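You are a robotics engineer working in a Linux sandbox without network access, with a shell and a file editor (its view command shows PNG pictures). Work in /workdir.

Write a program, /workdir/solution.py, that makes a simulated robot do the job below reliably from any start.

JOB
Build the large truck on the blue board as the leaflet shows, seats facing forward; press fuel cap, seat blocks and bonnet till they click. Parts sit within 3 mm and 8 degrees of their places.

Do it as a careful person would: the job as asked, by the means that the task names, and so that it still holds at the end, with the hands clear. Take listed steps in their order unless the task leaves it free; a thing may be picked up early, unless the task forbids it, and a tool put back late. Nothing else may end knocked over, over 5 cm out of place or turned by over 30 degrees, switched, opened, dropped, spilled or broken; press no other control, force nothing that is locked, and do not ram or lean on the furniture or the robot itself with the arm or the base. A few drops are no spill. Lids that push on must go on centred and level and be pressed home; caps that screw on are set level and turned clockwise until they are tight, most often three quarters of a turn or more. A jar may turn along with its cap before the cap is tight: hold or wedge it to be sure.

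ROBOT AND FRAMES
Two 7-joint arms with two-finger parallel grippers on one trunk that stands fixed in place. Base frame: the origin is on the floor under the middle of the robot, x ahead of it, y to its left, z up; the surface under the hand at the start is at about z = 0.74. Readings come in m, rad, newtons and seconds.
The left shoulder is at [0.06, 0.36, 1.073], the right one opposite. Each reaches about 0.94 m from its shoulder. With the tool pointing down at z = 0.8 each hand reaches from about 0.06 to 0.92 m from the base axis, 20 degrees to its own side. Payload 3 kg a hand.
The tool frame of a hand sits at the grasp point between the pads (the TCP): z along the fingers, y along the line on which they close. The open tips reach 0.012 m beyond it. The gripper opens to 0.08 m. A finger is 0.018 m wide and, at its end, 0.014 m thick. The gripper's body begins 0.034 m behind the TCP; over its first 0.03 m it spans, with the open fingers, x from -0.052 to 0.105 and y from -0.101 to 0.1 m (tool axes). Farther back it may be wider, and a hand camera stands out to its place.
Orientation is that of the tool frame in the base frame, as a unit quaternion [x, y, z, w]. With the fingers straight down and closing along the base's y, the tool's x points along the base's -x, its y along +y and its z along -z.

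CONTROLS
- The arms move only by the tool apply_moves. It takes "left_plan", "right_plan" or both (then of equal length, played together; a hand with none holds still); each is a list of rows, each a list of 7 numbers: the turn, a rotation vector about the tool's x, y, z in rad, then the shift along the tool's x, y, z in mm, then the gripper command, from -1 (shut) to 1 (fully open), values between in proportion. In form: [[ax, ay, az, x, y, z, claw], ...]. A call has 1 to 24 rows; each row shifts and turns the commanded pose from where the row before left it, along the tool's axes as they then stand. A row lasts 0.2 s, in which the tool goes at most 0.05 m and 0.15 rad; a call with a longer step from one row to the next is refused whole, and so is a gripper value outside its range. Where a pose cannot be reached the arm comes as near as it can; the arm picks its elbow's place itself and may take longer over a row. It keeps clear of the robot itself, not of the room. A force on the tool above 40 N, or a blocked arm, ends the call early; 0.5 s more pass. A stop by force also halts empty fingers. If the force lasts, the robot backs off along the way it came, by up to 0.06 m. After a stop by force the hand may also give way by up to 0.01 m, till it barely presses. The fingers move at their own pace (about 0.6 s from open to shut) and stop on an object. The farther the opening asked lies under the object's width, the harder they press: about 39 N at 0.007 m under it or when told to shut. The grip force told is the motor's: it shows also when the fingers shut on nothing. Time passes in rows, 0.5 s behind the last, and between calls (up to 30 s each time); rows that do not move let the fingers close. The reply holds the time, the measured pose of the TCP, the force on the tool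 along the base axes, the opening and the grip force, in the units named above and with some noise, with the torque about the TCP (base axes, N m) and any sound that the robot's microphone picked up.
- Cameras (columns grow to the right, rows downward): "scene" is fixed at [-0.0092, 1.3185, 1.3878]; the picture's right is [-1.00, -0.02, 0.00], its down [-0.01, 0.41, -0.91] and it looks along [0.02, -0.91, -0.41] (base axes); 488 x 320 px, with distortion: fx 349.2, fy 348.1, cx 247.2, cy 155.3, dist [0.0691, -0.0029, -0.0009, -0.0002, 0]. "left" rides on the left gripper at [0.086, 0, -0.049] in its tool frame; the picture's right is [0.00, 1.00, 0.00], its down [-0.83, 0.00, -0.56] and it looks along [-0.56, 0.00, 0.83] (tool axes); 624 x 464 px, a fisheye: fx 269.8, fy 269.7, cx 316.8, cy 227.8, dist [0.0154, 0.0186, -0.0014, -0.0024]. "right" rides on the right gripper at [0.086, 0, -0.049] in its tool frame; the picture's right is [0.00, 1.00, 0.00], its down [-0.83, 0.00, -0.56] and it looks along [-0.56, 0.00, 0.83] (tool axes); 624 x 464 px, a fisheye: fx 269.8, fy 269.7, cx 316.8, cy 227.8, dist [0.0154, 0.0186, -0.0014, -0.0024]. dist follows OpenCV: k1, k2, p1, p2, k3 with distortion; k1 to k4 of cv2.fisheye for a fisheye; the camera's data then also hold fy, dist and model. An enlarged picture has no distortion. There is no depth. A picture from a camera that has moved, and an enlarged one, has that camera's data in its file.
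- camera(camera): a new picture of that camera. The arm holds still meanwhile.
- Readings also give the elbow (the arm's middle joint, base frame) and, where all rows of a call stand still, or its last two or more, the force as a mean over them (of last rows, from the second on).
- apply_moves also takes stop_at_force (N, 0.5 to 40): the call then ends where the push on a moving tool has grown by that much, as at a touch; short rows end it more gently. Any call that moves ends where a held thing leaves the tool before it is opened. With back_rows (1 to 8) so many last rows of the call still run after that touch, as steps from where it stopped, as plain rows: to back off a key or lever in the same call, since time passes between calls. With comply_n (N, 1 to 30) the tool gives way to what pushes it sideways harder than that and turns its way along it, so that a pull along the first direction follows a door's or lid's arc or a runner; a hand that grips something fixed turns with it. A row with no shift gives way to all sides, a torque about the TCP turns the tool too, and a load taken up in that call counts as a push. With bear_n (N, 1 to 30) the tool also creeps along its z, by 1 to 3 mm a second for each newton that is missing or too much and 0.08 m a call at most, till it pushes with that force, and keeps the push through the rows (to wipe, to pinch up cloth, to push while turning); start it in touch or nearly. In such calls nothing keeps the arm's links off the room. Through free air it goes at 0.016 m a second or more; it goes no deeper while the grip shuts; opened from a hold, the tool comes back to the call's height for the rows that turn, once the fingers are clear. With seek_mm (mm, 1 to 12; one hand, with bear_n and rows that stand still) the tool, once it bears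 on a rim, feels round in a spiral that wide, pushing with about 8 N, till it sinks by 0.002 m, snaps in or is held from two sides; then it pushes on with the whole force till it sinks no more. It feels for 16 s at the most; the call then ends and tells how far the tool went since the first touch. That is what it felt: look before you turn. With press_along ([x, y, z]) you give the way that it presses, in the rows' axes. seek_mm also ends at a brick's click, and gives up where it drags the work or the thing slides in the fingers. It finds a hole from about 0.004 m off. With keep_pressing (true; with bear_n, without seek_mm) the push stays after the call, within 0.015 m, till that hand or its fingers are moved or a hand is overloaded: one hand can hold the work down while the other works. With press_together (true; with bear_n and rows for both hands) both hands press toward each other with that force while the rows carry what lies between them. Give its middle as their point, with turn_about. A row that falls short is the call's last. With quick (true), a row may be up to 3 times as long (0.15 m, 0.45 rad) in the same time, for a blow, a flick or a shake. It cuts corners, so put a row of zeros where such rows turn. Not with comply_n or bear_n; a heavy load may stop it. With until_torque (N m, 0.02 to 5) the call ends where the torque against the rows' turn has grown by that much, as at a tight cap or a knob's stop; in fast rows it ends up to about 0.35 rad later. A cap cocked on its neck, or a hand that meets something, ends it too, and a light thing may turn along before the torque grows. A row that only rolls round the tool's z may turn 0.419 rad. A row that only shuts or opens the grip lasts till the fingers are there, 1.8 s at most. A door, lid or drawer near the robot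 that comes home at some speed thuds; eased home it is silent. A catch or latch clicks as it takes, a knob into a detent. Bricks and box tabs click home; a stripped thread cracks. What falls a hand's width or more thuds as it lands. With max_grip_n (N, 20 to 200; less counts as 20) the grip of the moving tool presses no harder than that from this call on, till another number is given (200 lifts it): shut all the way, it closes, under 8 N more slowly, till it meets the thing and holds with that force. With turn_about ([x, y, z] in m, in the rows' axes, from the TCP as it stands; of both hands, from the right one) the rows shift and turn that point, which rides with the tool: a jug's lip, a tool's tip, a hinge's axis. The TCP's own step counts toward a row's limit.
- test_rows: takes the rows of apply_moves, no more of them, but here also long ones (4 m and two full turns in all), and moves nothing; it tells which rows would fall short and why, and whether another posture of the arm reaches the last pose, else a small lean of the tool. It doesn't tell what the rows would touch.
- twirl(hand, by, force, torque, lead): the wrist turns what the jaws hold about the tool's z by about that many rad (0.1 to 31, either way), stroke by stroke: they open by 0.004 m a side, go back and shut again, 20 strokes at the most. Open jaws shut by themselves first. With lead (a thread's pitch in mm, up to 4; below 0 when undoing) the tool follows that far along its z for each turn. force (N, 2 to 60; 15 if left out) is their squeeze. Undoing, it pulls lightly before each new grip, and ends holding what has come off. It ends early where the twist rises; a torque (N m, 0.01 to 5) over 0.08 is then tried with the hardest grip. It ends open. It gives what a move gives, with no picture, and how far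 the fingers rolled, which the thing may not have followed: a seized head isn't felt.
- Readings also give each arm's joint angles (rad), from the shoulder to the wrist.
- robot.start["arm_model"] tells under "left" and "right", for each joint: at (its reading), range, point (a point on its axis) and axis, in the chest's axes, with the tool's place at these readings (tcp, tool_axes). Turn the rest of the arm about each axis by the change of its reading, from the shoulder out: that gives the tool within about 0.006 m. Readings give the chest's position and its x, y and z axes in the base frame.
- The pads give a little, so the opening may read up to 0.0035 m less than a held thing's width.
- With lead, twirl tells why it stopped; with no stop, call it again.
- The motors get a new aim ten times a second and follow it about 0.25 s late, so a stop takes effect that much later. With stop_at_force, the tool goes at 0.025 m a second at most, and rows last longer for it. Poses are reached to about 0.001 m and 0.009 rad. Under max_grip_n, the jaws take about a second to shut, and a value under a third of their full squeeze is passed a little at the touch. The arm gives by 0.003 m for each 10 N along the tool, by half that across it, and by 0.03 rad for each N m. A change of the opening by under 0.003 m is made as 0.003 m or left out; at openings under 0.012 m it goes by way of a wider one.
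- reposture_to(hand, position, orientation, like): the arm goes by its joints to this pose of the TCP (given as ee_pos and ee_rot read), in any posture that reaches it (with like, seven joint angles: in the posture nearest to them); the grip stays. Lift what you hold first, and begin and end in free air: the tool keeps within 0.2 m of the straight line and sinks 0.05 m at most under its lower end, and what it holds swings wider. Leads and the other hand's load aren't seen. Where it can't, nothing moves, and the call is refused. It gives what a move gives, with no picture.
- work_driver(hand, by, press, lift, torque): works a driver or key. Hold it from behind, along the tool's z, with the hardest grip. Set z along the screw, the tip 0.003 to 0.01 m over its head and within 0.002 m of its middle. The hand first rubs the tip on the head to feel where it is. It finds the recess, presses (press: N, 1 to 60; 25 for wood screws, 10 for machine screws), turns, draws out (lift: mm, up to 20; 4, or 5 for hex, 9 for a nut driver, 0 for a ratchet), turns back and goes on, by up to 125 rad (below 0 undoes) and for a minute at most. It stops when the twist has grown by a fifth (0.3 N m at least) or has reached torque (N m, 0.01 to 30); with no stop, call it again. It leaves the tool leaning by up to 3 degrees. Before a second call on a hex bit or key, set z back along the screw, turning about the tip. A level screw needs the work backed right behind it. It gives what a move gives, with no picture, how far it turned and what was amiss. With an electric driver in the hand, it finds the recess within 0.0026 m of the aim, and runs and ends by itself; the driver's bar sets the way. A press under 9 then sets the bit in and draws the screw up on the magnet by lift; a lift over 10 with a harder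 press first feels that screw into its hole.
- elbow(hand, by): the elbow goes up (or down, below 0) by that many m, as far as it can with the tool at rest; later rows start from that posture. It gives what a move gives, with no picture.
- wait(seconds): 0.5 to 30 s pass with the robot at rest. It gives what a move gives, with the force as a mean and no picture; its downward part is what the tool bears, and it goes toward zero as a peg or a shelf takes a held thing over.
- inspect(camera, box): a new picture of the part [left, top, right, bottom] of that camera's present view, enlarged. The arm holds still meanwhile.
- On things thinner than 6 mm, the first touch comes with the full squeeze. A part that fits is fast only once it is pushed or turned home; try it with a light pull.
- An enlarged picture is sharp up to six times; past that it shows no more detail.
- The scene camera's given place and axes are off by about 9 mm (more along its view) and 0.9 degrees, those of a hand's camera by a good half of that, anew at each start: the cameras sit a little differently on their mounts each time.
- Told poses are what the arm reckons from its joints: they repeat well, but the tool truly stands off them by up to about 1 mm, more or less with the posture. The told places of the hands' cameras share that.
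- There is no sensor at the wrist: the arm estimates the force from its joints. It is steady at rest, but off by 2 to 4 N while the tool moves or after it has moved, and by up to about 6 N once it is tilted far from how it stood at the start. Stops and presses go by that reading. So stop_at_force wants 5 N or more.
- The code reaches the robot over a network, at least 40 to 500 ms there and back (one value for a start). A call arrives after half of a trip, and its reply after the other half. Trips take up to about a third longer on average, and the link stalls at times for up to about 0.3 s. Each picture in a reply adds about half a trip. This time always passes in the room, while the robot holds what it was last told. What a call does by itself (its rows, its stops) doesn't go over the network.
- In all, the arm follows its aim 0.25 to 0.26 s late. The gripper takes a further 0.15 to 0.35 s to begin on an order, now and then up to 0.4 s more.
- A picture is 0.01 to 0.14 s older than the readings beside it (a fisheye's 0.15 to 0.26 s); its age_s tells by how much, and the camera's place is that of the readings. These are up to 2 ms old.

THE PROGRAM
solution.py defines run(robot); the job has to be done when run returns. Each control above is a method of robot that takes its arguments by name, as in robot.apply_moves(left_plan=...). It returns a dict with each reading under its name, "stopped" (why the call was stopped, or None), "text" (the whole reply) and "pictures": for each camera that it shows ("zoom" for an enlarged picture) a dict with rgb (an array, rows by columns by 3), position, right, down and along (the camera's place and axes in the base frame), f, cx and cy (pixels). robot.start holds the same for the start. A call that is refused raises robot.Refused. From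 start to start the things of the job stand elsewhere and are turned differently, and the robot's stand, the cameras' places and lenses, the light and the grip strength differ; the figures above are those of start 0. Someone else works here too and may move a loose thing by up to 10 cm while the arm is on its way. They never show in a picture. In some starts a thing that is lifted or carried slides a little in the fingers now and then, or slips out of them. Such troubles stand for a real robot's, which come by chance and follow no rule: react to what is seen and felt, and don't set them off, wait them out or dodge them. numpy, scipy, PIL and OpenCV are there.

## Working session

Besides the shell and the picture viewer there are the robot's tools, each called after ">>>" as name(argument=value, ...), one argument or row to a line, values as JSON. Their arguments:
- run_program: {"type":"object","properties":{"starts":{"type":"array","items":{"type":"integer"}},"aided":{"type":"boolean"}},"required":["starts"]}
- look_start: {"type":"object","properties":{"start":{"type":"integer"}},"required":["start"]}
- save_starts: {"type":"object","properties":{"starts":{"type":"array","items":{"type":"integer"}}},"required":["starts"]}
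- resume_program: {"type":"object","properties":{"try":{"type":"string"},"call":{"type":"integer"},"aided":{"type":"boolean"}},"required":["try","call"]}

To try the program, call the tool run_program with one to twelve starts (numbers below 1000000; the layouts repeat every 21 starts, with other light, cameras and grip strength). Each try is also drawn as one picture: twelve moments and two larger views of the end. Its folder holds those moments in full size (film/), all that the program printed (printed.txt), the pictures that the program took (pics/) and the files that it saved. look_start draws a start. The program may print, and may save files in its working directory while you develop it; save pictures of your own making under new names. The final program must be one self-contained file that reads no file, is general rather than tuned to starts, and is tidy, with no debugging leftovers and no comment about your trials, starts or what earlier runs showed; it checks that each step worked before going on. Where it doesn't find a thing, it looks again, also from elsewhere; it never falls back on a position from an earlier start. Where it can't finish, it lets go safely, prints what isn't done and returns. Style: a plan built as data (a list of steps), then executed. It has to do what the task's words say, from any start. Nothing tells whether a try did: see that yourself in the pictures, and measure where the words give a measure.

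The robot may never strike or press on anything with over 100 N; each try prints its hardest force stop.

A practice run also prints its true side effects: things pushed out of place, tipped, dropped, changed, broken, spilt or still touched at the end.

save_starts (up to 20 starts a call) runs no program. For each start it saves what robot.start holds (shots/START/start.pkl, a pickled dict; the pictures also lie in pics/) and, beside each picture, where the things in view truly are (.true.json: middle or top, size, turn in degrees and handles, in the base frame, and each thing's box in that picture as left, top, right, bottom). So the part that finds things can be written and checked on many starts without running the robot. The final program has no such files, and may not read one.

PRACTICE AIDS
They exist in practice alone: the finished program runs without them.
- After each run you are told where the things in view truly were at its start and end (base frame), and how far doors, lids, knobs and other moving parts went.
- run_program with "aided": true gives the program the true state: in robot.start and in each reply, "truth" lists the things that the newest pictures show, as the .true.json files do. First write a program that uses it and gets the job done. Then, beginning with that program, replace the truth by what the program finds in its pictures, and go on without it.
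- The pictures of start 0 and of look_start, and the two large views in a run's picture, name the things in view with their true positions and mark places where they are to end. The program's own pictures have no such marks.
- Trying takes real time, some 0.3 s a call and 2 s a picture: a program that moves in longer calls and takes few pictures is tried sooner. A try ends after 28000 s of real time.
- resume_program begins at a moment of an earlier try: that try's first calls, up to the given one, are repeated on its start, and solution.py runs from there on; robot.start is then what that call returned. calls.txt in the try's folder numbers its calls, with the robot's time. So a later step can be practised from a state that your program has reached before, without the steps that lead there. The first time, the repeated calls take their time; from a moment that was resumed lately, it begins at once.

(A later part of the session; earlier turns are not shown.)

```bash
cd /workdir && cat src/d_arms.py src/e_scene.py
```

```text
# ---------------------------------------------------------------- the arms

FULL_OPENING = 80 * MM
TIP = 12 * MM
ROW_SHIFT, ROW_TURN, MOST_ROWS = 45 * MM, 0.14, 24
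DOWN = np.diag([-1.0, 1.0, -1.0])
FINGER = Shape([layers((9, (0, 14.5), 12), (10.5, (0, 26), -21), (10.5, (0, 26), -34))], spacing=2.0)
PALM = Shape([layers((20, 103, -34), (30, 105, -70), (32, 105, -145)), box((-53, -20), 17, (-43, -80)),
              box((73, 112), 14, (-47, -82)), layers(((73, 95), 12, -70), ((20, 40), 12, -85), ((20, 60), 12, -105)),
              lathe((48, -105), (60, -150), (60, -260), sides=12)], spacing=6.0)
FINGER_POINTS = np.vstack([FINGER.corners, FINGER.points, FINGER.skin[FINGER.skin_normals[:, 2] > 0.9]])[::2]
PALM_POINTS = np.vstack([PALM.corners, PALM.points[::2], PALM.skin[PALM.skin_normals[:, 2] > 0.5]])
LINK_RADIUS = 0.07
POSTURE = np.array([-0.5, 0.1, 0.55, 2.2, 0.0, 0.9, 0.0])


def finger_poses(opening):
    return [frame((0, opening / 2, 0)), frame((0, -opening / 2, 0), np.diag([-1.0, -1.0, 1.0]))]


def hand_bodies(pose, opening):
    """The hand as (shape, pose) pairs."""
    return [(PALM, pose), *((FINGER, pose @ finger) for finger in finger_poses(opening))]


def backed(pose, distance):
    """The tool's pose, drawn back along its fingers."""
    return shifted(pose, -distance * pose[..., :3, 2])


def pointing(yaw, pitch=0.0):
    """The tool's rotation with the fingers down, pitched toward its camera and then yawed, in degrees."""
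    return at(yaw=yaw)[:3, :3] @ DOWN @ at(pitch=pitch)[:3, :3]


def lean_and_yaw(rotation):
    """Splits a rotation of the tool into a yaw, with the fingers down, and a lean that follows it."""
    fingers = rotation[..., 2]
    lean = unit(np.cross(fingers, UP)) * np.arccos(np.clip(-fingers[..., 2:], -1, 1))
    level = turn_matrix(-lean) @ rotation
    return lean, np.arctan2(-level[..., 1, 0], -level[..., 0, 0])


def camera_pose(picture):
    left, _, right = np.linalg.svd(np.stack([picture["right"], picture["down"], picture["along"]], 1))
    return frame(picture["position"], left @ right)


class Arm:
    """One arm with its hand and camera. Both arms share one dictionary of latest readings."""

    def __init__(self, robot, hand, readings):
        self.robot, self.hand, self.readings = robot, hand, readings
        self.side = 1 if hand == "left" else -1
        model = robot.start["arm_model"][hand]
        chest = frame(robot.start["chest position"], np.transpose(robot.start["chest axes"]))
        self.zero, self.limits = np.array(model["at"]), np.array(model["range"])
        self.axes = unit(np.array(model["axis"]) @ chest[:3, :3].T)
        self.pivots = moved(chest, np.array(model["point"]))
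        self.zero_pose = chest @ frame(model["tcp"], Rotation.from_matrix(np.transpose(model["tool_axes"])).as_matrix())
        self.lens = robot.start["pictures"][hand]
        self.mount = inverse(self.told) @ camera_pose(self.lens)
        self.mount_error = self.error = np.eye(4)
        self.white = np.zeros(3, np.float32)
        self.aim_opening = FULL_OPENING
        self.other = self.load = self.hold = None

    def reading(self, name):
        return np.array(self.readings[f"{self.hand}_{name}"], float)

    @property
    def told(self):
        return frame(self.reading("ee_pos"), Rotation.from_quat(self.reading("ee_rot")).as_matrix())

    @property
    def pose(self):
        """The tool's pose, corrected by what its camera last saw of the fixed things."""
        return self.error @ self.told

    @property
    def opening(self):
        return float(self.reading("opening"))

    def bodies(self):
        return hand_bodies(self.pose, self.opening)

    # kinematics

    def chain(self, joints):
        """For rows of joint angles: the tool's poses and the joints' axes and pivots."""
        pose, axes, pivots = frame(np.zeros((len(joints), 3))), [], []
        for axis, pivot, angles in zip(self.axes, self.pivots, (joints - self.zero).T):
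            axes.append(pose[:, :3, :3] @ axis)
            pivots.append(pose[:, :3, :3] @ pivot + pose[:, :3, 3])
            turn = turn_matrix(angles[:, None] * axis)
            pose = pose @ frame(pivot - turn @ pivot, turn)
        return pose @ self.zero_pose, np.stack(axes, 1), np.stack(pivots, 1)

    def heading(self, poses):
        """The direction from the shoulder to the wrist."""
        reach = backed(poses, 0.21)[..., :3, 3] - self.pivots[0]
        return np.arctan2(reach[..., 1], reach[..., 0])

    def unwound(self, poses):
        """The lean and yaw of poses, the yaw counted within the wrist's range."""
        lean, yaw = lean_and_yaw(poses[..., :3, :3])
        middle = self.heading(poses) - self.side * np.pi / 4
        return lean, middle + (yaw - middle + np.pi) % (2 * np.pi) - np.pi

    def solve(self, poses):
        """Joint angles with the elbow up and a little out, and how awkward they are: infinite if out of reach."""
        heading, sense = self.heading(poses), np.sign(self.axes[0, 2])
        joints = np.tile(POSTURE, (len(poses), 1))
        joints[:, 0] += sense * heading
        joints[:, 6] += sense * (heading - self.unwound(poses)[1])
        low, high = self.limits[:, 0] + 0.06, self.limits[:, 1] - 0.06
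        for _ in range(20):
            reached, axes, pivots = self.chain(joints)
            miss = difference(poses, reached) * [1, 1, 1, 0.3, 0.3, 0.3]
            slopes = np.concatenate([np.cross(axes, reached[:, None, :3, 3] - pivots), 0.3 * axes], -1)
            wish = 0.3 * (np.clip(joints, low + 0.3, high - 0.3) - joints) + (POSTURE - joints) * [0, 0, 0.3, 0, 0, 0, 0]
            gram = np.swapaxes(slopes, 1, 2) @ slopes
            wanted = miss - (wish[:, None] @ slopes)[:, 0]
            step = wish + (slopes @ np.linalg.solve(gram + 3e-4 * np.eye(6), wanted[..., None]))[..., 0]
            joints = np.clip(joints + step / np.maximum(1, norm(step) / 0.6)[:, None], low, high)
        cramped = np.maximum(0, 1 - np.minimum(joints - low, high - joints) / 0.45)
        stretched = np.maximum(0, 1 - np.sqrt(np.abs(np.linalg.eigvalsh(gram)[:, 0])) / 0.09)
        awkward = 2 * (cramped ** 2).sum(1) + 4 * stretched ** 2 + 0.1 * joints[:, 4] ** 2
        return joints, np.where(norm(miss) < 2 * MM, awkward, np.inf)

    def links(self, joints=None):
        """Points along the middle of the arm, from the elbow to the wrist's end."""
        joints = self.reading("joint angles")[None] if joints is None else joints
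        poses, _, pivots = self.chain(joints)
        forearm = [pivots[:, 3] + share * (pivots[:, 4] - pivots[:, 3]) for share in np.linspace(0, 1, 7)]
        return np.stack([*forearm, backed(poses, 0.21)[:, :3, 3]], 1)

    # motion

    def line(self, start, goal, shift=ROW_SHIFT):
        """Poses, one row apart, from just after the start to the goal."""
        (lean, goal_lean), (yaw, goal_yaw) = self.unwound(np.array([start, goal]))
        way = goal[:3, 3] - start[:3, 3]
        if norm(difference(goal, start)[3:]) < 0.3:
            goal_yaw = yaw + (goal_yaw - yaw + np.pi) % (2 * np.pi) - np.pi
        turn = norm(goal_lean - lean) + abs(goal_yaw - yaw)
        count = int(max(1, np.ceil(norm(way) / shift), np.ceil(turn / ROW_TURN)))
        share = np.arange(1, count + 1)[:, None] / count
        rotations = turn_matrix(lean + share * (goal_lean - lean)) @ turn_matrix((yaw + share * (goal_yaw - yaw)) * UP)
        return list(frame(start[:3, 3] + share * way, rotations @ DOWN))

    def rows(self, poses):
        steps = inverse(np.array([self.pose, *poses[:-1]])) @ np.array(poses)
        claws = np.full(len(steps), 2 * self.aim_opening / FULL_OPENING - 1)
        return np.c_[turn_vector(steps[:, :3, :3]), steps[:, :3, 3] / MM, claws].tolist()

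    def call(self, control, **arguments):
        try:
            reply = getattr(self.robot, control)(**arguments)
        except self.robot.Refused as refusal:
            raise Trouble(f"the robot refused: {refusal}") from refusal
        self.readings.update(reply)
        return reply

    def follow(self, poses, **options):
        """Moves the tool through poses; returns why it stopped early, if it did."""
        rows = self.rows(poses)
        for first in range(0, len(rows), MOST_ROWS):
            reply = self.call("apply_moves", **{f"{self.hand}_plan": rows[first:first + MOST_ROWS]}, **options)
            if reply["stopped"]:
                return reply["stopped"]
        return None

    def can_follow(self, poses):
        """Asks the robot whether the arm gets through the poses from where it is."""
        every = -(-len(poses) // MOST_ROWS)
        reply = self.robot.test_rows(**{f"{self.hand}_plan": self.rows(poses[::-every][::-1])})
        return not any("fall short" in name for name in reply)

    def glide(self, goal, settle=1):
        """A short, gentle move through free air."""
        return self.follow(self.line(self.pose, goal, 12 * MM) + [goal] * settle)

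    def feel(self, goal, force=8.0):
        """A slow move that ends at a touch."""
        return self.follow(self.line(self.pose, goal, 4 * MM), stop_at_force=force)

    def open_to(self, opening):
        self.aim_opening = float(np.clip(opening, 0, FULL_OPENING))
        self.follow([self.pose])

    # sight

    def fisheye(self, points, camera):
        """Where points show in the camera's own picture."""
        local = moved(inverse(camera), points)
        angle = np.arctan2(norm(local[..., :2]), local[..., 2])
        bent = angle * np.polyval([*self.lens["dist"][::-1], 1], angle ** 2)
        return [self.lens["cx"], self.lens["cy"]] + self.lens["f"] * bent[..., None] * unit(local[..., :2])

    def camera_at(self, eye, rotation):
        """The tool's pose that puts the camera at a point."""
        return frame(eye - rotation @ self.mount[:3, 3], rotation)

    def picture(self, points):
        """An enlarged view of the points."""
        size = np.array(self.lens["rgb"].shape[1::-1])
        pixels = np.clip(self.fisheye(points, self.told @ self.mount @ self.mount_error), 0, size)
        side = np.clip(np.ptp(pixels, axis=0).max(), size[0] / 6, 0.7 * size[1])
        corner = np.clip((pixels.min(0) + pixels.max(0) - side) / 2, 0, size - side)
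        corners = np.r_[corner, corner + side].astype(int).tolist()
        picture = self.robot.inspect(camera=self.hand, box=corners)["pictures"]["zoom"]
        view = View(picture, camera_pose(picture) @ self.mount_error, self.white)
        view.blockers = hand_bodies(self.told, self.opening)[1:] + self.other.bodies()
        return view


# ---------------------------------------------------------------- what is where, and moving through it

class Relief:
    """A height map of the scene, kept with several safety margins."""
    MARGINS = np.array([0, 1, 2, 4, 8, 20])
    SIZE = np.array([900, 1400])

    def __init__(self, site, rasters):
        self.first = np.round(site[:2, 3] / MM).astype(int) - [400, 700]
        self.table = site[2, 3] + TABLE_LEVEL * MM
        self.heights = np.full(self.SIZE, self.table, np.float32)
        for _, top, first in rasters:
            start = first - self.first
            low, high = np.clip(start, 0, self.SIZE), np.clip(start + top.shape, 0, self.SIZE)
            if (high > low).all():
                window = self.heights[low[0]:high[0], low[1]:high[1]]
                np.maximum(window, top[low[0] - start[0]:high[0] - start[0], low[1] - start[1]:high[1] - start[1]], window)
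        kernels = [cv2.getStructuringElement(form, (3, 3)) for form in (cv2.MORPH_CROSS, cv2.MORPH_RECT)]
        grown, self.levels = self.heights, []
        for margin in range(1, self.MARGINS[-1] + 1):
            grown = cv2.dilate(grown, kernels[margin % 2])
            if margin in self.MARGINS:
                self.levels.append((grown + 0.8 * margin * MM).ravel())

    def cells(self, points):
        x, y = (np.clip((points[..., k] / MM + 0.5).astype(int) - self.first[k] - (points[..., k] < 0), 0, self.SIZE[k] - 1)
                for k in (0, 1))
        return x * self.SIZE[1] + y

    def height(self, points):
        return self.heights.ravel()[self.cells(points)]

    def room(self, points):
        """The margin in millimetres that each set of points keeps."""
        cells = self.cells(points)
        return self.MARGINS[sum((level[cells] <= points[..., 2]).all(-1).astype(int) for level in self.levels)]


@dataclass(eq=False)
class Part:
    kind: str
    pose: np.ndarray = None
    built: bool = False
    failures: int = 0

    @property
    def shape(self):
        return SHAPES[self.kind]

    @property
    def centre(self):
        return moved(self.pose, self.shape.centre)


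class Scene:
    """The fixed things, the parts and the arms. A part has no pose while it is held or lost."""
    BALL = LINK_RADIUS * np.vstack([np.eye(3), -np.eye(3), unit(np.array(list(itertools.product(SIDES, SIDES, [-1.0]))))])

    def __init__(self, robot):
        readings = dict(robot.start)
        self.arms = left, right = [Arm(robot, hand, readings) for hand in ("left", "right")]
        left.other, right.other = right, left
        self.site = self.leaflet = None
        self.parts = [Part(kind) for kind, count in COUNTS.items() for _ in range(count)]
        self.rasters = {}

    def loose_things(self, without=None):
        """The parts that lie or are held somewhere known, as (shape, pose) pairs."""
        lying = [(part.shape, part.pose) for part in self.parts if part.pose is not None and part is not without]
        return lying + [(arm.load.shape, arm.pose @ arm.hold) for arm in self.arms if arm.load not in (None, without)]

    def obstacles(self, without=None):
        return [(TRUCK, self.site), (STANDS, self.site), *self.loose_things(without)]

    def is_on_table(self, points):
        """Whether a part could lie at level positions: not beyond the table's edge or the leaflet's foot."""
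        points = np.concatenate([points[..., :2], np.full_like(points[..., :1], self.site[2, 3])], -1)
        possible = moved(inverse(self.site), points)[..., 1] > TABLE_EDGE * MM - 0.01
        return possible if self.leaflet is None else possible & (LEAFLET.distance(moved(inverse(self.leaflet), points)) > 0)

    def relief(self, without=None):
        things = [(shape, self.site) for shape in FIXTURES]
        things.append((LEAFLET_ZONE, self.site) if self.leaflet is None else (LEAFLET, self.leaflet))
        things += [(part.shape, part.pose) for part in self.parts if part.pose is not None and part is not without]
        for shape, pose in things:
            if (shape, pose.tobytes()) not in self.rasters:
                self.rasters[shape, pose.tobytes()] = shape.raster(pose)
        return Relief(self.site, [self.rasters[shape, pose.tobytes()] for shape, pose in things])

    @staticmethod
    def hand_points(arm, opening=None):
        """Points on the hand and on what it holds, in the tool's frame."""
        fingers = [moved(pose, FINGER_POINTS) for pose in finger_poses(arm.opening if opening is None else opening)]
        load = [moved(arm.hold, arm.load.shape.hull_points)] if arm.load else []
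        return np.vstack([PALM_POINTS, *fingers, *load])

    def gap_to_other(self, arm, poses, joints):
        """How near the arm comes to the other one at each pose."""
        other = arm.other
        links, other_links = arm.links(joints), other.links()[0]
        points, other_points = moved(poses, self.hand_points(arm)[::5]), moved(other.pose, self.hand_points(other)[::5])
        gaps = [norm(links[:, :, None] - other_links).min((1, 2)) - 2 * LINK_RADIUS,
                norm(links[:, :, None] - other_points).min((1, 2)) - LINK_RADIUS,
                norm(points[:, :, None] - other_links).min((1, 2)) - LINK_RADIUS]
        bodies = other.bodies() + ([(other.load.shape, other.pose @ other.hold)] if other.load else [])
        return np.min(gaps + [shape.distance(moved(inverse(pose), points)).min(1) for shape, pose in bodies], 0)

    def arm_is_clear(self, arm, joints, relief):
        return relief.room((arm.links(joints)[:, :, None] + self.BALL).reshape(len(joints), -1, 3)) >= 20

    def route(self, arm, goal, relief, gap):
        """Poses that lead up, across and down to the goal, as low as is safe; None if there are none."""
        start, points = arm.pose, self.hand_points(arm)
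        for lift, inward in itertools.product(np.arange(0, 0.32, 0.025), (0, 0.12, -0.12)):
            level = min(start[2, 3], goal[2, 3]) + lift
            first, last = (shifted(pose, max(0, level - pose[2, 3]) * UP) for pose in (start, goal))
            across = arm.line(first, last)
            if inward:
                middle = shifted(across[len(across) // 2], (-inward, 0, 0))
                across = arm.line(first, middle) + arm.line(middle, last)
            checked = np.array([pose for a, b in zip([first, *across], across) for pose in [a, *arm.line(a, b, 15 * MM)]])
            if relief.room(moved(checked, points)).min() < 20:
                continue
            rise = arm.line(start, first, 30 * MM) + [first] if first[2, 3] > start[2, 3] + MM else []
            sink = [last] + arm.line(last, goal, 25 * MM) if last[2, 3] > goal[2, 3] + MM else []
            poses = np.array(rise + across + sink)
            joints, awkward = arm.solve(poses)
            if np.isfinite(awkward).all() and self.arm_is_clear(arm, joints, relief).all():
                if (self.gap_to_other(arm, poses, joints)[len(rise):] > gap).all():
                    return list(poses)
        return None

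    def travel(self, arm, goal, gap=25 * MM, make_way=True):
        """Takes the tool to a pose in free air; the other arm makes way if it has to."""
        poses = self.route(arm, goal, self.relief(), gap)
        if poses is None and make_way and not arm.other.load:
            self.park(arm.other)
            poses = self.route(arm, goal, self.relief(), gap)
        if poses is None:
            raise Trouble(f"the {arm.hand} hand has no clear way")
        stopped = arm.follow(poses + [goal] * 2)
        if stopped:
            raise Trouble(f"the {arm.hand} hand was stopped: {stopped}")
        sag = arm.links(arm.solve(goal[None])[0])[0, 0, 2] - arm.links()[0, 0, 2]
        if sag > 0.06:
            arm.call("elbow", hand=arm.hand, by=float(sag))
        miss = difference(goal, arm.pose)
        if norm(miss[:3]) > 4 * MM or norm(miss[3:]) > 0.04:
            if not make_way or arm.other.load:
                raise Trouble(f"the {arm.hand} arm fell short")
            self.park(arm.other)
            self.travel(arm, goal, gap, make_way=False)

    def park(self, arm):
        home = frame((0.36, 0.6 * arm.side, self.site[2, 3] + 0.32), pointing(30 * arm.side))
        if norm(difference(home, arm.pose)) > 0.03:
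            self.travel(arm, home, gap=5 * MM, make_way=False)

    def look(self, arm, points, without=None):
        """A view of the points from where the arm is, set right by the fixed things in it."""
        view = arm.picture(points)
        told = view.pose
        register(view, self.site, self.loose_things(), reach=3 * MM, about=arm.told[:3, 3])
        arm.error = view.pose @ inverse(told)
        view.blockers = arm.bodies()[1:] + arm.other.bodies()
        return view

    def vantage(self, arms, target, distance, rate):
        """The arm and pose that look at a point best; rate gives the cost of each place for the camera."""
        slants = [(0, 0)] + [(slant, azimuth) for slant in (15, 30, 45, 58) for azimuth in range(0, 360, 30)]
        eyes = target + distance * np.array([at(yaw=azimuth, pitch=slant)[:3, 2] for slant, azimuth in slants])
        rotations = np.array([pointing(yaw, pitch) for yaw in range(0, 360, 30) for pitch in (-15, 0, 20)])
        rated, relief, choices = np.repeat(rate(eyes), len(rotations)), self.relief(), []
        for arm in arms:
            poses = arm.camera_at(eyes[:, None], rotations).reshape(-1, 4, 4)
            sight = unit((inverse(poses @ arm.mount) @ np.r_[target, 1])[:, :3])
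            off_centre = np.hypot(sight[:, 0] / 0.55, (sight[:, 1] + 0.22) / 0.36)
            turn = np.abs(arm.unwound(poses)[1] - arm.unwound(arm.pose)[1])
            cost = rated + 0.5 * off_centre ** 2 + 0.25 * turn + 2 * norm(poses[:, :3, 3] - arm.pose[:3, 3])
            cost += 10 * max(0, -arm.side * target[1])
            index = np.flatnonzero((off_centre < 1) & (sight[:, 2] > 0) & np.isfinite(cost))
            index = index[relief.room(moved(poses[index], self.hand_points(arm)[::3])) >= 20]
            if len(index):
                joints, awkward = arm.solve(poses[index])
                gap = self.gap_to_other(arm, poses[index], joints)
                usable = self.arm_is_clear(arm, joints, relief) & ((gap > 40 * MM) | (arm.other.load is None))
                cost = np.where(usable, cost[index] + awkward + (gap < 40 * MM), np.inf)
                choices.append((cost.min(), arm, poses[index[cost.argmin()]]))
        cost, arm, pose = min(choices, key=lambda choice: choice[0], default=(np.inf, None, None))
        if not np.isfinite(cost):
            raise Trouble("no camera gets a view of the place")
        return arm, pose

    def look_from_above(self, target, distance, radius):
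        arm, pose = self.vantage([arm for arm in self.arms if not arm.load], target, distance,
                                 lambda eyes: 30 * (1 - unit(eyes - target)[:, 2]))
        self.travel(arm, pose)
        return self.look(arm, target + radius * np.array([(1, 0, 0), (-1, 0, 0), (0, 1, 0), (0, -1, 0)]))
```

```bash
cd /workdir && cat src/f_setup.py src/g_search.py
```

```text
# ---------------------------------------------------------------- finding the board and trimming the cameras

NOMINAL_BOARD_HEIGHT = 0.745


def board_rim(margin):
    """Points all round the board, a margin in millimetres outside its edge, in the truck's frame."""
    (x0, x1), (y0, y1) = BOARD_X, BOARD_Y
    points = [(x, y, 0) for x in np.linspace(x0 + 15, x1 - 15, 40) for y in (y0 - margin, y1 + margin)]
    points += [(x, y, 0) for y in np.linspace(y0 + 15, y1 - 15, 30) for x in (x0 - margin, x1 + margin)]
    return np.array(points) * MM


def find_board(scene):
    """Finds the site roughly, as the place where the blue ends all round."""
    for reach, height in ((0.42, 1.12), (0.34, 1.2), (0.5, 1.2)):
        for arm in scene.arms:
            goal = frame((reach, 0.27 * arm.side, height), pointing(0, 15))
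            arm.follow(arm.line(arm.pose, shifted(arm.pose, 0.03 * UP)) + arm.line(shifted(arm.pose, 0.03 * UP), goal) + [goal] * 2)
        pictures = [arm.robot.camera(camera=arm.hand)["pictures"][arm.hand] for arm in scene.arms]

        def contrast(sites, margin):
            total = 0
            for arm, picture in zip(scene.arms, pictures):
                colour = cv2.GaussianBlur(np.log(picture["rgb"].astype(np.float32) + 10), (0, 0), 1)
                blue = np.clip((colour[..., 2] - colour[..., 0] - 0.1) / 0.35, 0, 1)
                inner, outer = (cv2.remap(blue, arm.fisheye(moved(sites, board_rim(m)), camera_pose(picture)).astype(np.float32),
                                          None, cv2.INTER_LINEAR) for m in (-margin, margin))
                total = total + (inner * (1 - outer)).mean(1) / 2
            return total

        site = at(550, 0, NOMINAL_BOARD_HEIGHT / MM, yaw=-90)
        for step, count in ((12, 27), (2, 10)):
            grid = np.arange(-count, count + 1) * step * MM
            sites = shifted(site, np.array([(x, y, 0) for x in grid for y in grid]))
            scores = contrast(sites, max(step, 6))
            site = sites[scores.argmax()]
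        if scores.max() > 0.15:
            return site
    raise Trouble("the blue board was not found")


def lock_on(view, site):
    """Registers a view of the truck whose pose may be a centimetre or two off."""
    index = visible_edges(view, TRUCK, site, [])[::2]
    if len(index) < 50:
        return 0.0
    points = moved(site, TRUCK.points[index])
    matches = Matches(view, points, TRUCK.tangents[index] @ site[:3, :3].T, 26 * MM)
    shifts = np.array([(x, y, 0) for x in range(-18, 19, 2) for y in range(-18, 19, 2)]) * MM
    merits = np.array([matches.choose(points + shift, 1.5 * MM)[1].mean() for shift in shifts])
    start, results = view.pose, []
    for shift in shifts[np.argsort(-merits)[:4]]:
        view.pose = shifted(start, -shift)
        results.append((register(view, site, reach=5 * MM, slack=(0.01, 0.02)), view.pose))
    score, view.pose = max(results, key=lambda result: result[0])
    return score


def wood_colour(view, site):
    """The colour that the truck's top has in a view, without its brightness."""
    points = moved(site, TRUCK.skin[(TRUCK.skin_normals[:, 2] > 0.99) & (TRUCK.skin[:, 2] > 60 * MM)])
    colour = np.median(view.read(view.project(points[view.sees(points, [])])[0][None])[0], 0)
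    return colour - colour.mean()


def calibrate(scene):
    """Looks at the truck from several sides to learn the site and how the cameras sit on the hands."""
    sightings, centre = [], moved(scene.site, np.array([0, 0, 0.04]))
    for number, arm in enumerate(scene.arms):
        scene.park(arm.other)
        colours = []
        for yaw, pitch in ((20, -15), (-30, 25), (-100, -15), (-165, 15), (-120, 5), (-60, 0), (0, 0)):
            rotation = pointing(yaw * arm.side, pitch)
            pose = arm.camera_at(centre - 0.27 * rotation @ unit(np.array([-0.42, 0, 1])), rotation)
            if len(colours) >= 4 or arm.solve(pose[None])[1][0] > 2.5:
                continue
            try:
                scene.travel(arm, pose)
            except Trouble:
                continue
            view = arm.picture(moved(scene.site, TRUCK.corners))
            told = view.pose
            if lock_on(view, scene.site) > 0.2:
                sightings.append((number, told, view.pose))
                colours.append(wood_colour(view, scene.site))
        if len(colours) < 2:
            raise Trouble(f"the {arm.hand} camera does not make out the truck")
        arm.white = np.median(colours, 0)

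    def corrections(values):
        mounts = [nudge(values[k:k + 6], np.zeros(3)) for k in (0, 6)]
        return mounts, nudge(np.r_[values[12:15], 0, 0, values[15]], centre)

    def misfit(values):
        mounts, site = corrections(values)
        misses = [difference(site @ seen, told @ mounts[number]) for number, told, seen in sightings]
        return np.r_[np.ravel(misses / np.repeat([0.7 * MM, 0.002], 3)), values[:12] / np.tile(np.repeat([5 * MM, 0.01], 3), 2)]

    mounts, site = corrections(least_squares(misfit, np.zeros(16), loss="soft_l1").x)
    scene.site = site @ scene.site
    for arm, mount in zip(scene.arms, mounts):
        arm.mount_error = mount


# ---------------------------------------------------------------- finding the parts

CELL, LEVEL, DIRECTIONS = 2 * MM, 5 * MM, 12


def overhead(view, image, low, size, level):
    """An image of a view, of any scale, as it lies on a level plane; rows run along x."""
    scale = image.shape[1] / view.size[0]
    middle = (view.middle + 0.5) * scale - 0.5
    lens = np.array([[view.focal * scale, 0, middle[0]], [0, view.focal * scale, middle[1]], [0, 0, 1]])
    plane = np.c_[[0, CELL, 0], [CELL, 0, 0], np.r_[low, level] - view.eye]
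    return cv2.warpPerspective(image, lens @ view.pose[:3, :3].T @ plane, tuple(size[::-1].tolist()),
                               flags=cv2.WARP_INVERSE_MAP | cv2.INTER_LINEAR)


def edge_images(view, colour, known, floor):
    """Small images of the edges that no known thing explains, one for each level direction in which
    the colour lies beside the edge, and last an image of how much each pixel counts."""
    scale = min(1.0, (view.eye[2] - floor) / view.focal / (0.7 * MM))
    image, likeness = (cv2.resize(whole, None, fx=scale, fy=scale, interpolation=cv2.INTER_AREA)
                       for whole in (view.image, view.likeness(colour)))
    down, right = np.gradient(image, axis=(0, 1))
    xx, xy, yy = (right * right).sum(-1), (right * down).sum(-1), (down * down).sum(-1)
    angle, strength = np.arctan2(2 * xy, xx - yy) / 2, np.sqrt(np.hypot(2 * xy, xx - yy))
    strength = np.maximum(0, strength - 0.5 * view.noise)
    strength = strength / (strength + view.noise)
    for shape, pose in known:
        index = visible_edges(view, shape, pose, [])
        reach = shape.tangents[index] * (6 if shape is BOARD else 1.5) * MM
        ends = np.stack([view.project(moved(pose, shape.points[index] + side * reach))[0] for side in SIDES], 1)
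        cv2.polylines(strength, list((ends * scale).round().astype(np.int32)), False, 0, 3)
    pixels = np.stack(np.meshgrid(*map(np.arange, strength.shape[::-1])), -1).astype(np.float32)
    across = np.stack([np.cos(angle), np.sin(angle)], -1)
    flat = (pixels / scale - view.middle) / view.focal
    heading = unit((np.dstack([across, -(flat * across).sum(-1)]) @ view.pose[:3, :3].T)[..., :2]).astype(np.float32)
    beside = [strength * view.read(pixels + 2.5 * side * across, likeness) for side in SIDES]
    turns = np.arange(DIRECTIONS) * 2 * np.pi / DIRECTIONS
    cosines = heading @ np.float32([np.cos(turns), np.sin(turns)])
    edges = np.where(cosines > 0, beside[0][..., None], beside[1][..., None]) * (cosines ** 2) ** 2
    edges = cv2.dilate(edges, np.ones((3, 3), np.uint8))[1::2, 1::2]
    weight = (view.rays(pixels[1::2, 1::2] / scale)[..., 2:] ** 12).astype(np.float32)
    return np.dstack([edges * weight, weight])


def evidence(views, colour, known, low, size, floor, levels):
    """For each level, cell and direction: how well the views agree on an edge there."""
    total = np.zeros((levels, *size, DIRECTIONS + 1), np.float32)
    for view in views:
        footprint = np.argwhere(overhead(view, np.ones(view.size[::-1], np.uint8), low, size, floor))
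        if len(footprint):
            first, last = footprint.min(0), footprint.max(0) + 1
            images = edge_images(view, colour, known, floor)
            for level in range(levels):
                total[level, first[0]:last[0], first[1]:last[1]] += overhead(
                    view, images, low + first * CELL, last - first, floor + level * LEVEL)
    return (255 * total[..., :-1] / (total[..., -1:] + 0.02)).astype(np.uint8)


@functools.lru_cache(None)
def templates(kind, toppled):
    """The rotations that a part may rest in, the height of its centre in each, and for each some edge
    samples as (level, x cell, y cell, direction) about that centre."""
    shape, ups = SHAPES[kind], [UP]
    if toppled:
        count = 150 if kind == "seat" else 60
        heights, turns = 1 - (2 * np.arange(count) + 1) / count, np.arange(count) * 2.39996
        spread = np.c_[np.sqrt(1 - heights ** 2)[:, None] * np.c_[np.cos(turns), np.sin(turns)], heights]
        ups = [*np.eye(3), *-np.eye(3), *spread]
    yaws = int(2 * np.pi * shape.radius / ((7 if toppled else 3) * MM))
    spins = turn_matrix(np.arange(yaws)[:, None] * 2 * np.pi / yaws * UP)
    rotations, centre_heights, samples = [], [], []
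    for up in ups:
        rest = Rotation.align_vectors([UP], [up])[0].as_matrix()
        index = shape.edges_facing(shape.centre + up)
        index = index[np.abs(shape.tangents[index] @ up) < 0.75]
        if len(index) < 10:
            continue
        lengths = 1 + (np.minimum(shape.side_a[index] @ up, shape.side_b[index] @ up) < 0.05)
        index = np.repeat(index, lengths)
        index = index[np.linspace(0, len(index) - 1, 48).astype(int)]
        points, across = (shape.points[index] - shape.centre) @ rest.T, np.cross(shape.tangents[index] @ rest.T, UP)
        outward = (shape.side_a + shape.side_b)[index] @ rest.T + shape.drawn[index, None] * -points
        across *= np.where((across * outward).sum(1) > 0, -1, 1)[:, None]
        height = -((shape.corners - shape.centre) @ up).min()
        points, across = points @ np.swapaxes(spins, 1, 2), across @ np.swapaxes(spins, 1, 2)
        direction = np.round(np.arctan2(across[..., 1], across[..., 0]) / (2 * np.pi) * DIRECTIONS) % DIRECTIONS
        samples.append(np.dstack([(points[..., 2] + height) / LEVEL, points[..., :2] / CELL, direction]))
        rotations.append(spins @ rest)
        centre_heights.append(np.full(yaws, height))
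    return np.vstack(rotations), np.concatenate(centre_heights), np.vstack(samples).round().astype(int)


def guesses(scene, views, kind, area, toppled, on_things):
    """The poses within an area, given by two corners, at which a part's edges fit the views best."""
    shape, floor = SHAPES[kind], scene.site[2, 3] + TABLE_LEVEL * MM
    rotations, heights, samples = templates(kind, toppled)
    border = np.abs(samples[..., 1:3]).max()
    low, size = area[0] - border * CELL, np.ceil((area[1] - area[0]) / CELL).astype(int) + 2 * border
    grid = low + np.moveaxis(np.indices(size), 0, -1) * CELL
    ground = scene.relief().height(grid)
    ground = np.round((np.minimum(ground, np.inf if on_things else scene.site[2, 3]) - floor) / LEVEL).clip(0, 24).astype(np.uint8)
    grounds = [ground, *(change(ground, np.ones((15, 15), np.uint8)) for change in (cv2.erode, cv2.dilate))]
    known = [(BOARD, scene.site), *scene.obstacles()]
    volume = evidence(views, shape.colour, known, low, size, floor, int(ground.max()) + samples[..., 0].max() + 1)

    busy = cv2.blur(volume[np.median(samples[..., 0]).astype(int) + 1].max(-1).astype(np.float32), (2 * border, 2 * border))
    allowed = np.zeros(size, bool)
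    allowed[border:-border, border:-border] = scene.is_on_table(grid)[border:-border, border:-border]
    cells = np.flatnonzero(allowed)
    cells = cells[np.argsort(-busy.ravel()[cells])[:int(1.5e8 / samples[..., 0].size)]]
    places = np.unique(np.concatenate([cells + ground.size * level.ravel()[cells].astype(int) for level in grounds]))
    offsets = (samples @ np.array(volume.strides)).astype(np.int32)
    volume, starts = volume.ravel(), (places * DIRECTIONS).astype(np.int32)
    scores = np.array([volume[row[:, None] + starts].sum(0, dtype=np.uint16) for row in offsets])
    best_places = scores.argmax(1)
    pairs = [*zip(range(len(scores)), best_places), *zip(scores.argmax(0), range(len(places)))]
    found = []
    for turn, place in sorted(pairs, key=lambda pair: -int(scores[pair]))[:3000]:
        level, x, y = np.unravel_index(places[place], (99, *size))
        centre = np.r_[grid[x, y], floor + level * LEVEL + heights[turn]]
        pose = frame(centre - rotations[turn] @ shape.centre, rotations[turn])
        if all(apart(kind, pose, other) > 6 * MM for other in found):
            found.append(pose)
            if len(found) == (16 if toppled else 5):
                break
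    return found


def overlap(scene, shape, pose, without=None):
    """The share of a shape that would lie well inside other things."""
    points = moved(pose, shape.hull_points)
    inside = [other.distance(moved(inverse(place), points)) < -2 * MM
              for other, place in [(BOARD, scene.site), *scene.obstacles(without)]]
    return np.any(inside, 0).mean()


def best_fit(scene, views, kind, starts, reach=4 * MM):
    """Fits a part from several first guesses and keeps the best result."""
    shape, obstacles, fits = SHAPES[kind], scene.obstacles(), [Fit(None, 0.0, 0)]
    for start in starts:
        centre = moved(start, shape.centre)
        near = sorted((view for view in views if view.holds(view.project(centre)[0], -40)), key=lambda view: norm(view.eye - centre))
        result = fit(near[:3], shape, start, obstacles, reach, slack=(0.004, 0.2))
        result.score *= min(1.0, result.count / (0.25 * len(shape.points))) * max(0, 1 - 5 * overlap(scene, shape, result.pose))
        fits.append(result)
    return max(fits, key=lambda result: result.score)


def find_leaflet(scene, views):
    """The pose of the leaflet's lower edge, where pale paper meets the table; None if it does not show."""
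    floor = scene.site[2, 3] + TABLE_LEVEL * MM
    low, size = scene.site[:2, 3] + [0.0, -0.8], np.array([250, 800])
    pale = sum(overhead(view, view.likeness("grey") * (view.image[..., 1] > 4.3), low, size, floor) for view in views)
    seen = sum(overhead(view, np.ones(view.size[::-1], np.float32), low, size, floor) for view in views)
    pale = pale / np.maximum(seen, 1)
    poses = scene.site @ shifted(np.array([at(yaw=yaw) for yaw in range(-24, 25, 2)])[:, None],
                                 np.array([(x, y, TABLE_LEVEL) for x in range(-400, 401, 10) for y in range(135, 340, 3)]) * MM)
    poses = poses.reshape(-1, 4, 4)

    def paleness(xs, y):
        cells = ((moved(poses, np.array([(x, y, 0) for x in xs]) * MM)[..., :2] - low) / CELL + 0.5).astype(int).clip(0, size - 1)
        return pale[cells[..., 0], cells[..., 1]].mean(1)

    along = range(-200, 201, 25)
    scores = paleness(along, 3) - paleness(along, -5) - 0.2 * paleness((-240, -220, 220, 240), 3)
    log("leaflet", scores.max(), rep(inverse(scene.site) @ poses[scores.argmax()]))  #dev
    return poses[scores.argmax()] if scores.max() > 0.4 else None
```

```bash
cd /workdir && cat dev/build.py dev/rec.py dev/rp.py dev/lib.py dev/sv.py dev/t_find.py dev/main_survey.py dev/sheet.py
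```

```text
"""build.py final | build.py dev/main_x.py [checkpoint.pkl]"""
import sys, glob, base64, zlib, pickle
src=''.join(open(f).read() for f in sorted(glob.glob('/workdir/src/*.py')))
if sys.argv[1]=='final':
    src=''.join(l for l in src.splitlines(True) if not l.rstrip().endswith('#dev'))
else:
    src+=open('/workdir/dev/rec.py').read()
    if len(sys.argv)>2:
        st=pickle.load(open(sys.argv[2],'rb')); st['start']=pickle.load(open(sys.argv[2].rsplit('/',1)[0]+'/start_small.pkl','rb')); print('resume at call',st['calls'])
        src+='\nSTATE=pickle.loads(zlib.decompress(base64.b64decode(%r)))\n'%base64.b64encode(zlib.compress(pickle.dumps(st)))
    else: src+='\nSTATE=None\n'
    src+='''
def begin(robot):
    if STATE:
        Recorder.calls = STATE["calls"]; open("first.txt", "w").write(str(Recorder.calls))
        start = dict(STATE["start"]); start.update({k: v for k, v in STATE["readings"].items()}); start.update({k: v for k, v in robot.start.items() if k not in ("pictures", "arm_model")})
        start["pictures"] = {k: dict(p, rgb=np.zeros(p["rgb"], np.uint8)) for k, p in start["pictures"].items()}
        rec = Recorder(robot); rec.start = start
        pickle.dump(STATE["start"], open("start_small.pkl", "wb"))
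        scene = Scene(rec); restore(scene, STATE)
        return scene
    pickle.dump(dict(robot.start, pictures={k: dict(p, rgb=p["rgb"].shape) for k, p in robot.start["pictures"].items()}), open("start_small.pkl", "wb"))
    return Scene(Recorder(robot))
'''+open(sys.argv[1]).read()
compile(src,'solution.py','exec'); open('/workdir/solution.py','w').write(src); print(len(src.splitlines()),'lines')


# ================================================================ DEV ONLY
import pickle, time, traceback, base64, zlib
_T0 = time.time()
_LOG = open("log.txt", "w")
def log(*a):
    print("[%d %.0fs]" % (Recorder.calls, Recorder.t), *[np.round(x, 2) if isinstance(x, (np.ndarray, float)) else x for x in a], file=_LOG, flush=True)
np.set_printoptions(precision=2, suppress=True, linewidth=200)
def rep(p):
    return np.r_[p[:3, 3] * 1e3, Rotation.from_matrix(p[:3, :3]).as_euler("ZYX", degrees=True)]

class Recorder:
    calls = 0; t = 0.0
    def __init__(self, robot):
        self.robot = robot; self.start = robot.start; self.Refused = robot.Refused
        self.file = open("replies.pkl", "wb"); self.dump("start", {}, robot.start)
    def dump(self, name, kw, reply):
        r = dict(reply)
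        if r.get("pictures"):
            r["pictures"] = {k: dict(p, rgb=cv2.imencode(".png", p["rgb"], [cv2.IMWRITE_PNG_COMPRESSION, 1])[1]) for k, p in r["pictures"].items()}
        pickle.dump((name, kw, r), self.file); self.file.flush()
    def __getattr__(self, name):
        def call(**kw):
            try:
                reply = getattr(self.robot, name)(**kw)
            except self.robot.Refused as e:
                self.dump(name, kw, {"refused": str(e)}); log("REFUSED", name, e); raise
            Recorder.calls += 1; Recorder.t = reply.get("t", Recorder.t)
            self.dump(name, kw, reply)
            return reply
        return call

def _names():
    d = {id(s): k for k, s in SHAPES.items()}
    d.update({id(globals()[k]): k for k in ("TRUCK", "STANDS", "BOARD", "PALM", "FINGER", "LEAFLET")})
    return d
def state_of(scene):
    return dict(site=scene.site, leaflet=scene.leaflet, readings={k: v for k, v in scene.arms[0].readings.items() if k not in ("pictures", "arm_model")},
                parts=[dict(p.__dict__) for p in scene.parts], calls=Recorder.calls,
                arms=[dict({k: getattr(a, k) for k in ("mount", "mount_error", "error", "white", "aim_opening", "hold")}, load=a.load and scene.parts.index(a.load)) for a in scene.arms])
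def restore(scene, st, readings=False):
    scene.site, scene.leaflet = st["site"], st["leaflet"]
    if readings: scene.arms[0].readings.update(st["readings"])
    for p, d in zip(scene.parts, st["parts"]): p.__dict__.update(d)
    for a, d in zip(scene.arms, st["arms"]):
        a.__dict__.update(d); a.load = None if d["load"] is None else scene.parts[d["load"]]
def checkpoint(scene, name):
    pickle.dump(state_of(scene), open("cp_%s.pkl" % name, "wb")); log("checkpoint", name)
def save_view(view, name):
    n = _names()
    pickle.dump(dict(call=Recorder.calls, pose=view.pose, white=view.white, blockers=[(n[id(s)], p) for s, p in view.blockers]), open("view_%s.pkl" % name, "wb"))
from lib import *
def replies(run):
    out=[]; f=open(run+'/replies.pkl','rb')
    while True:
        try: out.append(pickle.load(f))
        except EOFError: break
    return [o for o in out if 'refused' not in o[2]]
def picture(r):
    p=list(r['pictures'].values())[0]; return dict(p,rgb=cv2.imdecode(p['rgb'],1))
NAMED=dict(SHAPES,TRUCK=TRUCK,STANDS=STANDS,BOARD=BOARD,PALM=PALM,FINGER=FINGER,LEAFLET=LEAFLET)
def saved_view(run,name,R=None):
    d=pickle.load(open(f'{run}/view_{name}.pkl','rb')); R=R or replies(run); off=first_call(run)
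    p=picture(R[d['call']-off][2]); v=View(p,d['pose'],d['white']); v.rgb=p['rgb']; v.blockers=[(NAMED[n],q) for n,q in d['blockers']]; v.name=name; v.extra=d; return v
def first_call(run):
    return int(open(run+'/first.txt').read()) if os.path.exists(run+'/first.txt') else 0
def rep(p): return np.r_[p[:3,3]*1e3,Rotation.from_matrix(p[:3,:3]).as_euler('ZYX',degrees=True)]
if __name__=='__main__':
    R=replies(sys.argv[1]); off=first_call(sys.argv[1]); a,b=(int(sys.argv[2]),int(sys.argv[3])) if len(sys.argv)>2 else (off,off+len(R))
    for i in range(max(a-off,0),min(b-off+1,len(R))):
        n,kw,r=R[i]; h=next((k[:-5] for k in kw if k.endswith('_plan')),kw.get('hand',kw.get('camera')))
        s='%d %s %s'%(i+off,n[:7],(h or '-')[0])
        if h and h+'_ee_pos' in r:
            T=frame(r[h+'_ee_pos'],Rotation.from_quat(r[h+'_ee_rot']).as_matrix()); le,ya=lean_and_yaw(T[:3,:3])
            s+=' t%.1f n%d p%s lean%.1f yaw%.1f F%s o%.1f'%(r['t'],len(kw.get(h+'_plan',[])),np.round(T[:3,3]*1e3,1),np.degrees(norm(le)),np.degrees(ya),np.round(r[h+'_force'],0),r[h+'_opening']*1e3)
            if '-j' in sys.argv: s+=' q%s'%np.array(r[h+'_joint angles'])
            s+=' '+' '.join('%s=%s'%(k,np.round(v,1)) for k,v in kw.items() if not k.endswith('_plan') and k!='hand')
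            keys=set(r)-{'stopped','text','t','chest position','chest axes','head pan, tilt','pictures'}
            s+=' '.join(' %s:%s'%(k,r[k]) for k in keys if not k.startswith(('left_','right_')))
            if r['stopped']: s+=' STOP '+str(r['stopped'])[:110]
            if '-t' in sys.argv: s+='\n   '+' | '.join(l for l in r['text'].splitlines() if not l.startswith(('left_','right_','chest','head','t:')))
        elif n=='test_rows': s+=' '+r['text'][:200].replace('\n',' ')
        print(s)
import sys, os, glob, pickle, time
sys.path.insert(0,'/workdir/dev')
_src=''.join(open(f).read() for f in sorted(glob.glob('/workdir/src/*.py')))
open('/tmp/_all.py','w').write(_src)
exec(compile(_src,'/tmp/_all.py','exec'))
from sheet import sheet, L
np.set_printoptions(precision=2,suppress=True,linewidth=170)
def told(p):
    u,_,v=np.linalg.svd(np.stack([p['right'],p['down'],p['along']],1)); return frame(p['position'],u@v)
def mkview(f,x):
    p=L(f); v=View(p,told(p)@nudge(x,np.zeros(3))); v.rgb=p['rgb']; v.name=os.path.basename(f)[:-4]; return v
def overlay(v,items,obst=(),gamma=0.75,crop=None,sc=1):
    im=(255*(v.rgb/255.)**gamma).astype(np.uint8)
    im=cv2.resize(im,None,fx=sc,fy=sc,interpolation=cv2.INTER_CUBIC)
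    allp=[]
    for k,(s,p) in enumerate(items):
        idx=visible_edges(v,s,p,[o for j,o in enumerate(items) if j!=k and o[0] is not BOARD]+list(obst))
        uv=(v.project(moved(p,s.points[idx]))[0]+0.5)*sc-0.5; allp.append(uv)
        for a in uv: cv2.circle(im,(int(a[0]*16),int(a[1]*16)),14,(255,0,0) if k%2==0 else (0,255,0),-1,cv2.LINE_AA,4)
    if crop and len(allp[0]):
        c=(allp[0].min(0)+allp[0].max(0))/2; h=max((allp[0].max(0)-allp[0].min(0)).max()/2+15,30)
        im=cv2.resize(cv2.getRectSubPix(im,(int(2*h),int(2*h)),tuple(map(float,c))),(crop,crop),interpolation=cv2.INTER_AREA)
    return np.ascontiguousarray(im[::-1,::-1])
def edge_report(obs,shape,obst=(),width=0.5e-3,minn=6,thr=0.0):
    """obs: list of (view,pose). prints per straight edge the offset that the pictures show"""
    key=np.round(np.c_[shape.points-shape.tangents*(shape.points*shape.tangents).sum(1,keepdims=True),np.abs(shape.tangents)*1e-3]*1e3,1)+0.0
    keys,gid=np.unique(key,axis=0,return_inverse=True); gid=gid.ravel()
    off=np.zeros((len(keys),3))
    for w in (width,width/2,0.25e-3):
        A=np.zeros((len(keys),3,3)); b=np.zeros((len(keys),3)); n=np.zeros(len(keys)); m=np.zeros(len(keys))
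        for v,p in obs:
            idx=visible_edges(v,shape,p,obst)
            if not len(idx): continue
            P=moved(p,shape.points[idx]); M=Matches(v,P,shape.tangents[idx]@p[:3,:3].T,3*width)
            g,me,sl=M.choose(P+off[gid[idx]]@p[:3,:3].T,w); sl=sl@p[:3,:3]
            np.add.at(A,gid[idx],me[:,None,None]*sl[:,:,None]*sl[:,None]); np.add.at(b,gid[idx],(me*g)[:,None]*sl); np.add.at(n,gid[idx],1); np.add.at(m,gid[idx],me)
        off+=np.linalg.solve(A+np.eye(3)*(0.03*m+1e-3)[:,None,None],b[...,None])[...,0]
    out=[]
    for k in np.lexsort(keys.T):
        if n[k]<minn or keys[k,3:].max()<0.99 or abs(off[k]).max()*1e3<thr: continue
        ax=keys[k,3:].argmax(); o=[i for i in range(3) if i!=ax]
        out.append('%s(%.1f,%.1f)>(%.1f,%.1f)s%d'%('xyz'[ax],*keys[k,o],*(keys[k,o]+off[k,o]*1e3),10*m[k]/n[k]))
    print(' '.join(out))
SITE0=at(465,65,745,yaw=-90)
def rep(p): return np.r_[p[:3,3]*1e3,Rotation.from_matrix(p[:3,:3]).as_euler('ZYX',degrees=True)]
def log(*a): print(*[np.round(x,2) if isinstance(x,(np.ndarray,float)) else x for x in a])
from rp import *
import json
RUNS={s:('runs/010_start%d' if s<2 else 'runs/011_start%d')%s for s in range(10)}
KIND={'black dashboard':'dashboard','green truck seat':'seat','grey engine block':'engine','truck windscreen':'windscreen','cab back panel':'back panel','cab door panel':'door','cab roof':'roof','large spare tyre':'spare tyre','red fuel cap':'fuel cap','slotted seat block':'seat block'}
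def truth(s):
    out={}
    for c in ('scene','left','right'):
        for t in json.load(open(f'shots/{s}/pics/000_{c}.true.json'))['things']:
            out[tuple(t['centre'])]=(KIND.get(t['name'],'bonnet' if 'bonnet' in t['name'] else t['name']),np.array(t['centre']),t['yaw'],t.get('tilt',0))
    return list(out.values())
def survey_data(s):
    run=RUNS[s]; R=replies(run); st=pickle.load(open(run+'/cp_survey.pkl','rb'))
    class Rb: start=pickle.load(open(f'shots/{s}/start.pkl','rb'))
    sc=Scene(Rb); sc.site=st['site']; sc.arms[0].readings.update(st['readings'])
    for a,d in zip(sc.arms,st['arms']): a.__dict__.update(d)
    return sc,[saved_view(run,os.path.basename(f)[5:-4],R) for f in sorted(glob.glob(run+'/view_s*.pkl'))]
from sv import *
def mosaic(sc,V,extra=()):
    low=sc.site[:2,3]+[-.27,-.54]; size=np.array([250,540]); best=np.zeros(size*2); out=np.zeros((*size*2,3),np.uint8)
    global CELL
    import lib; lib.CELL=MM
    for v in V:
        im=v.rgb.copy()
        for p in sc.parts:
            if p.pose is None: continue
            idx=visible_edges(v,p.shape,p.pose,sc.obstacles(p))
            for a in v.project(moved(p.pose,p.shape.points[idx]))[0]: cv2.circle(im,(int(a[0]*16),int(a[1]*16)),12,(255,0,0) if p.kind!='fuel cap' else (0,255,0),-1,cv2.LINE_AA,4)
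        px=np.stack(np.meshgrid(np.arange(624),np.arange(624)),-1); w=overhead(v,(-v.rays(px)[...,2]).astype(np.float32),low,size*2,0.755)
        m=w>best; out[m]=overhead(v,im,low,size*2,0.755)[m]; best=np.maximum(best,w)
    lib.CELL=2*MM
    return np.ascontiguousarray(out[::-1,::-1])
ims=[]
for s in map(int,sys.argv[1:]):
    sc,V=survey_data(s); T=truth(s); t0=time.time(); sc.leaflet=find_leaflet(sc,V); line=''
    c=moved(sc.site,np.array([[-.5,-.24,0],[.5,.22,0]]))[:,:2]; area=(c.min(0),c.max(0))
    for p in sc.parts:
        t=time.time()
        st=[sc.site@q for q in STAND_POSES[p.kind]] if p.kind in STAND_POSES else guesses(sc,V,p.kind,area,p.kind=='seat',False)
        t1=time.time(); f=best_fit(sc,V,p.kind,st); p.pose=f.pose
        d=min([norm(q[1]-p.centre) for q in T if q[0]==p.kind]+[9]) if f.pose is not None else 9
        line+='%s %.2f %s| '%(p.kind.split()[-1][:5],f.score,'%.0f'%(d*1e3) if d<.02 else '?')
    print(s,line,round(time.time()-t0)); ims.append(mosaic(sc,V))
    pickle.dump(([(p.kind,p.pose) for p in sc.parts],sc.leaflet),open('/workdir/dev/found%d.pkl'%s,'wb'))
sheet('/tmp/f%s.png'%sys.argv[1],ims,cols=1 if len(ims)<4 else 2)
def run(robot):
    scene = begin(robot)
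    t = time.time()
    scene.site = find_board(scene); log("rough", rep(scene.site))
    calibrate(scene); print("site", rep(scene.site), [difference(a.mount_error, np.eye(4)) * 1e3 for a in scene.arms], Recorder.t, time.time() - t)
    checkpoint(scene, "cal")
    k = 0
    for i, x in enumerate((-400, -200, 0, 200, 400)):
        for y in (-140, 90)[::1 if i % 2 else -1]:
            try:
                view = scene.look_from_above(moved(scene.site, np.array([x, y, 0]) * MM), 0.28, 0.17)
                save_view(view, "s%d" % k); k += 1
                log(x, y, [difference(a.pose, a.told) * 1e3 for a in scene.arms])
            except Trouble as e:
                print(x, y, e)
    checkpoint(scene, "survey")
    print(Recorder.t, time.time() - t, time.process_time())
import sys; sys.path.insert(0,'/workdir/dev')
import numpy as np, cv2, pickle
def sheet(out, ims, cols=None, sc=1.0, names=None):
    ims=[cv2.resize(i,None,fx=sc,fy=sc,interpolation=cv2.INTER_CUBIC if sc>1 else cv2.INTER_AREA) if sc!=1 else i.copy() for i in ims]
    h=max(i.shape[0] for i in ims); w=max(i.shape[1] for i in ims); n=len(ims)
    cols=cols or (1 if n==1 else 2 if n<=4 else 3 if n<=9 else 4)
    S=np.zeros(((n+cols-1)//cols*h,cols*w,3),np.uint8)
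    for k,i in enumerate(ims):
        if names: cv2.putText(i,names[k],(4,14),0,0.5,(255,255,0),1)
        S[k//cols*h:k//cols*h+i.shape[0],k%cols*w:k%cols*w+i.shape[1]]=i
    cv2.imwrite(out,S[...,::-1])
def L(f):
    d=pickle.load(open(f,'rb')); return list(d['pictures'].values())[0]
if __name__=='__main__':
    r=sys.argv[3]
    sheet(sys.argv[1],[np.ascontiguousarray(L(f'{r}/{n}.pkl')['rgb'][::-1,::-1]) for n in sys.argv[4:]],sc=float(sys.argv[2]),names=sys.argv[4:])
```

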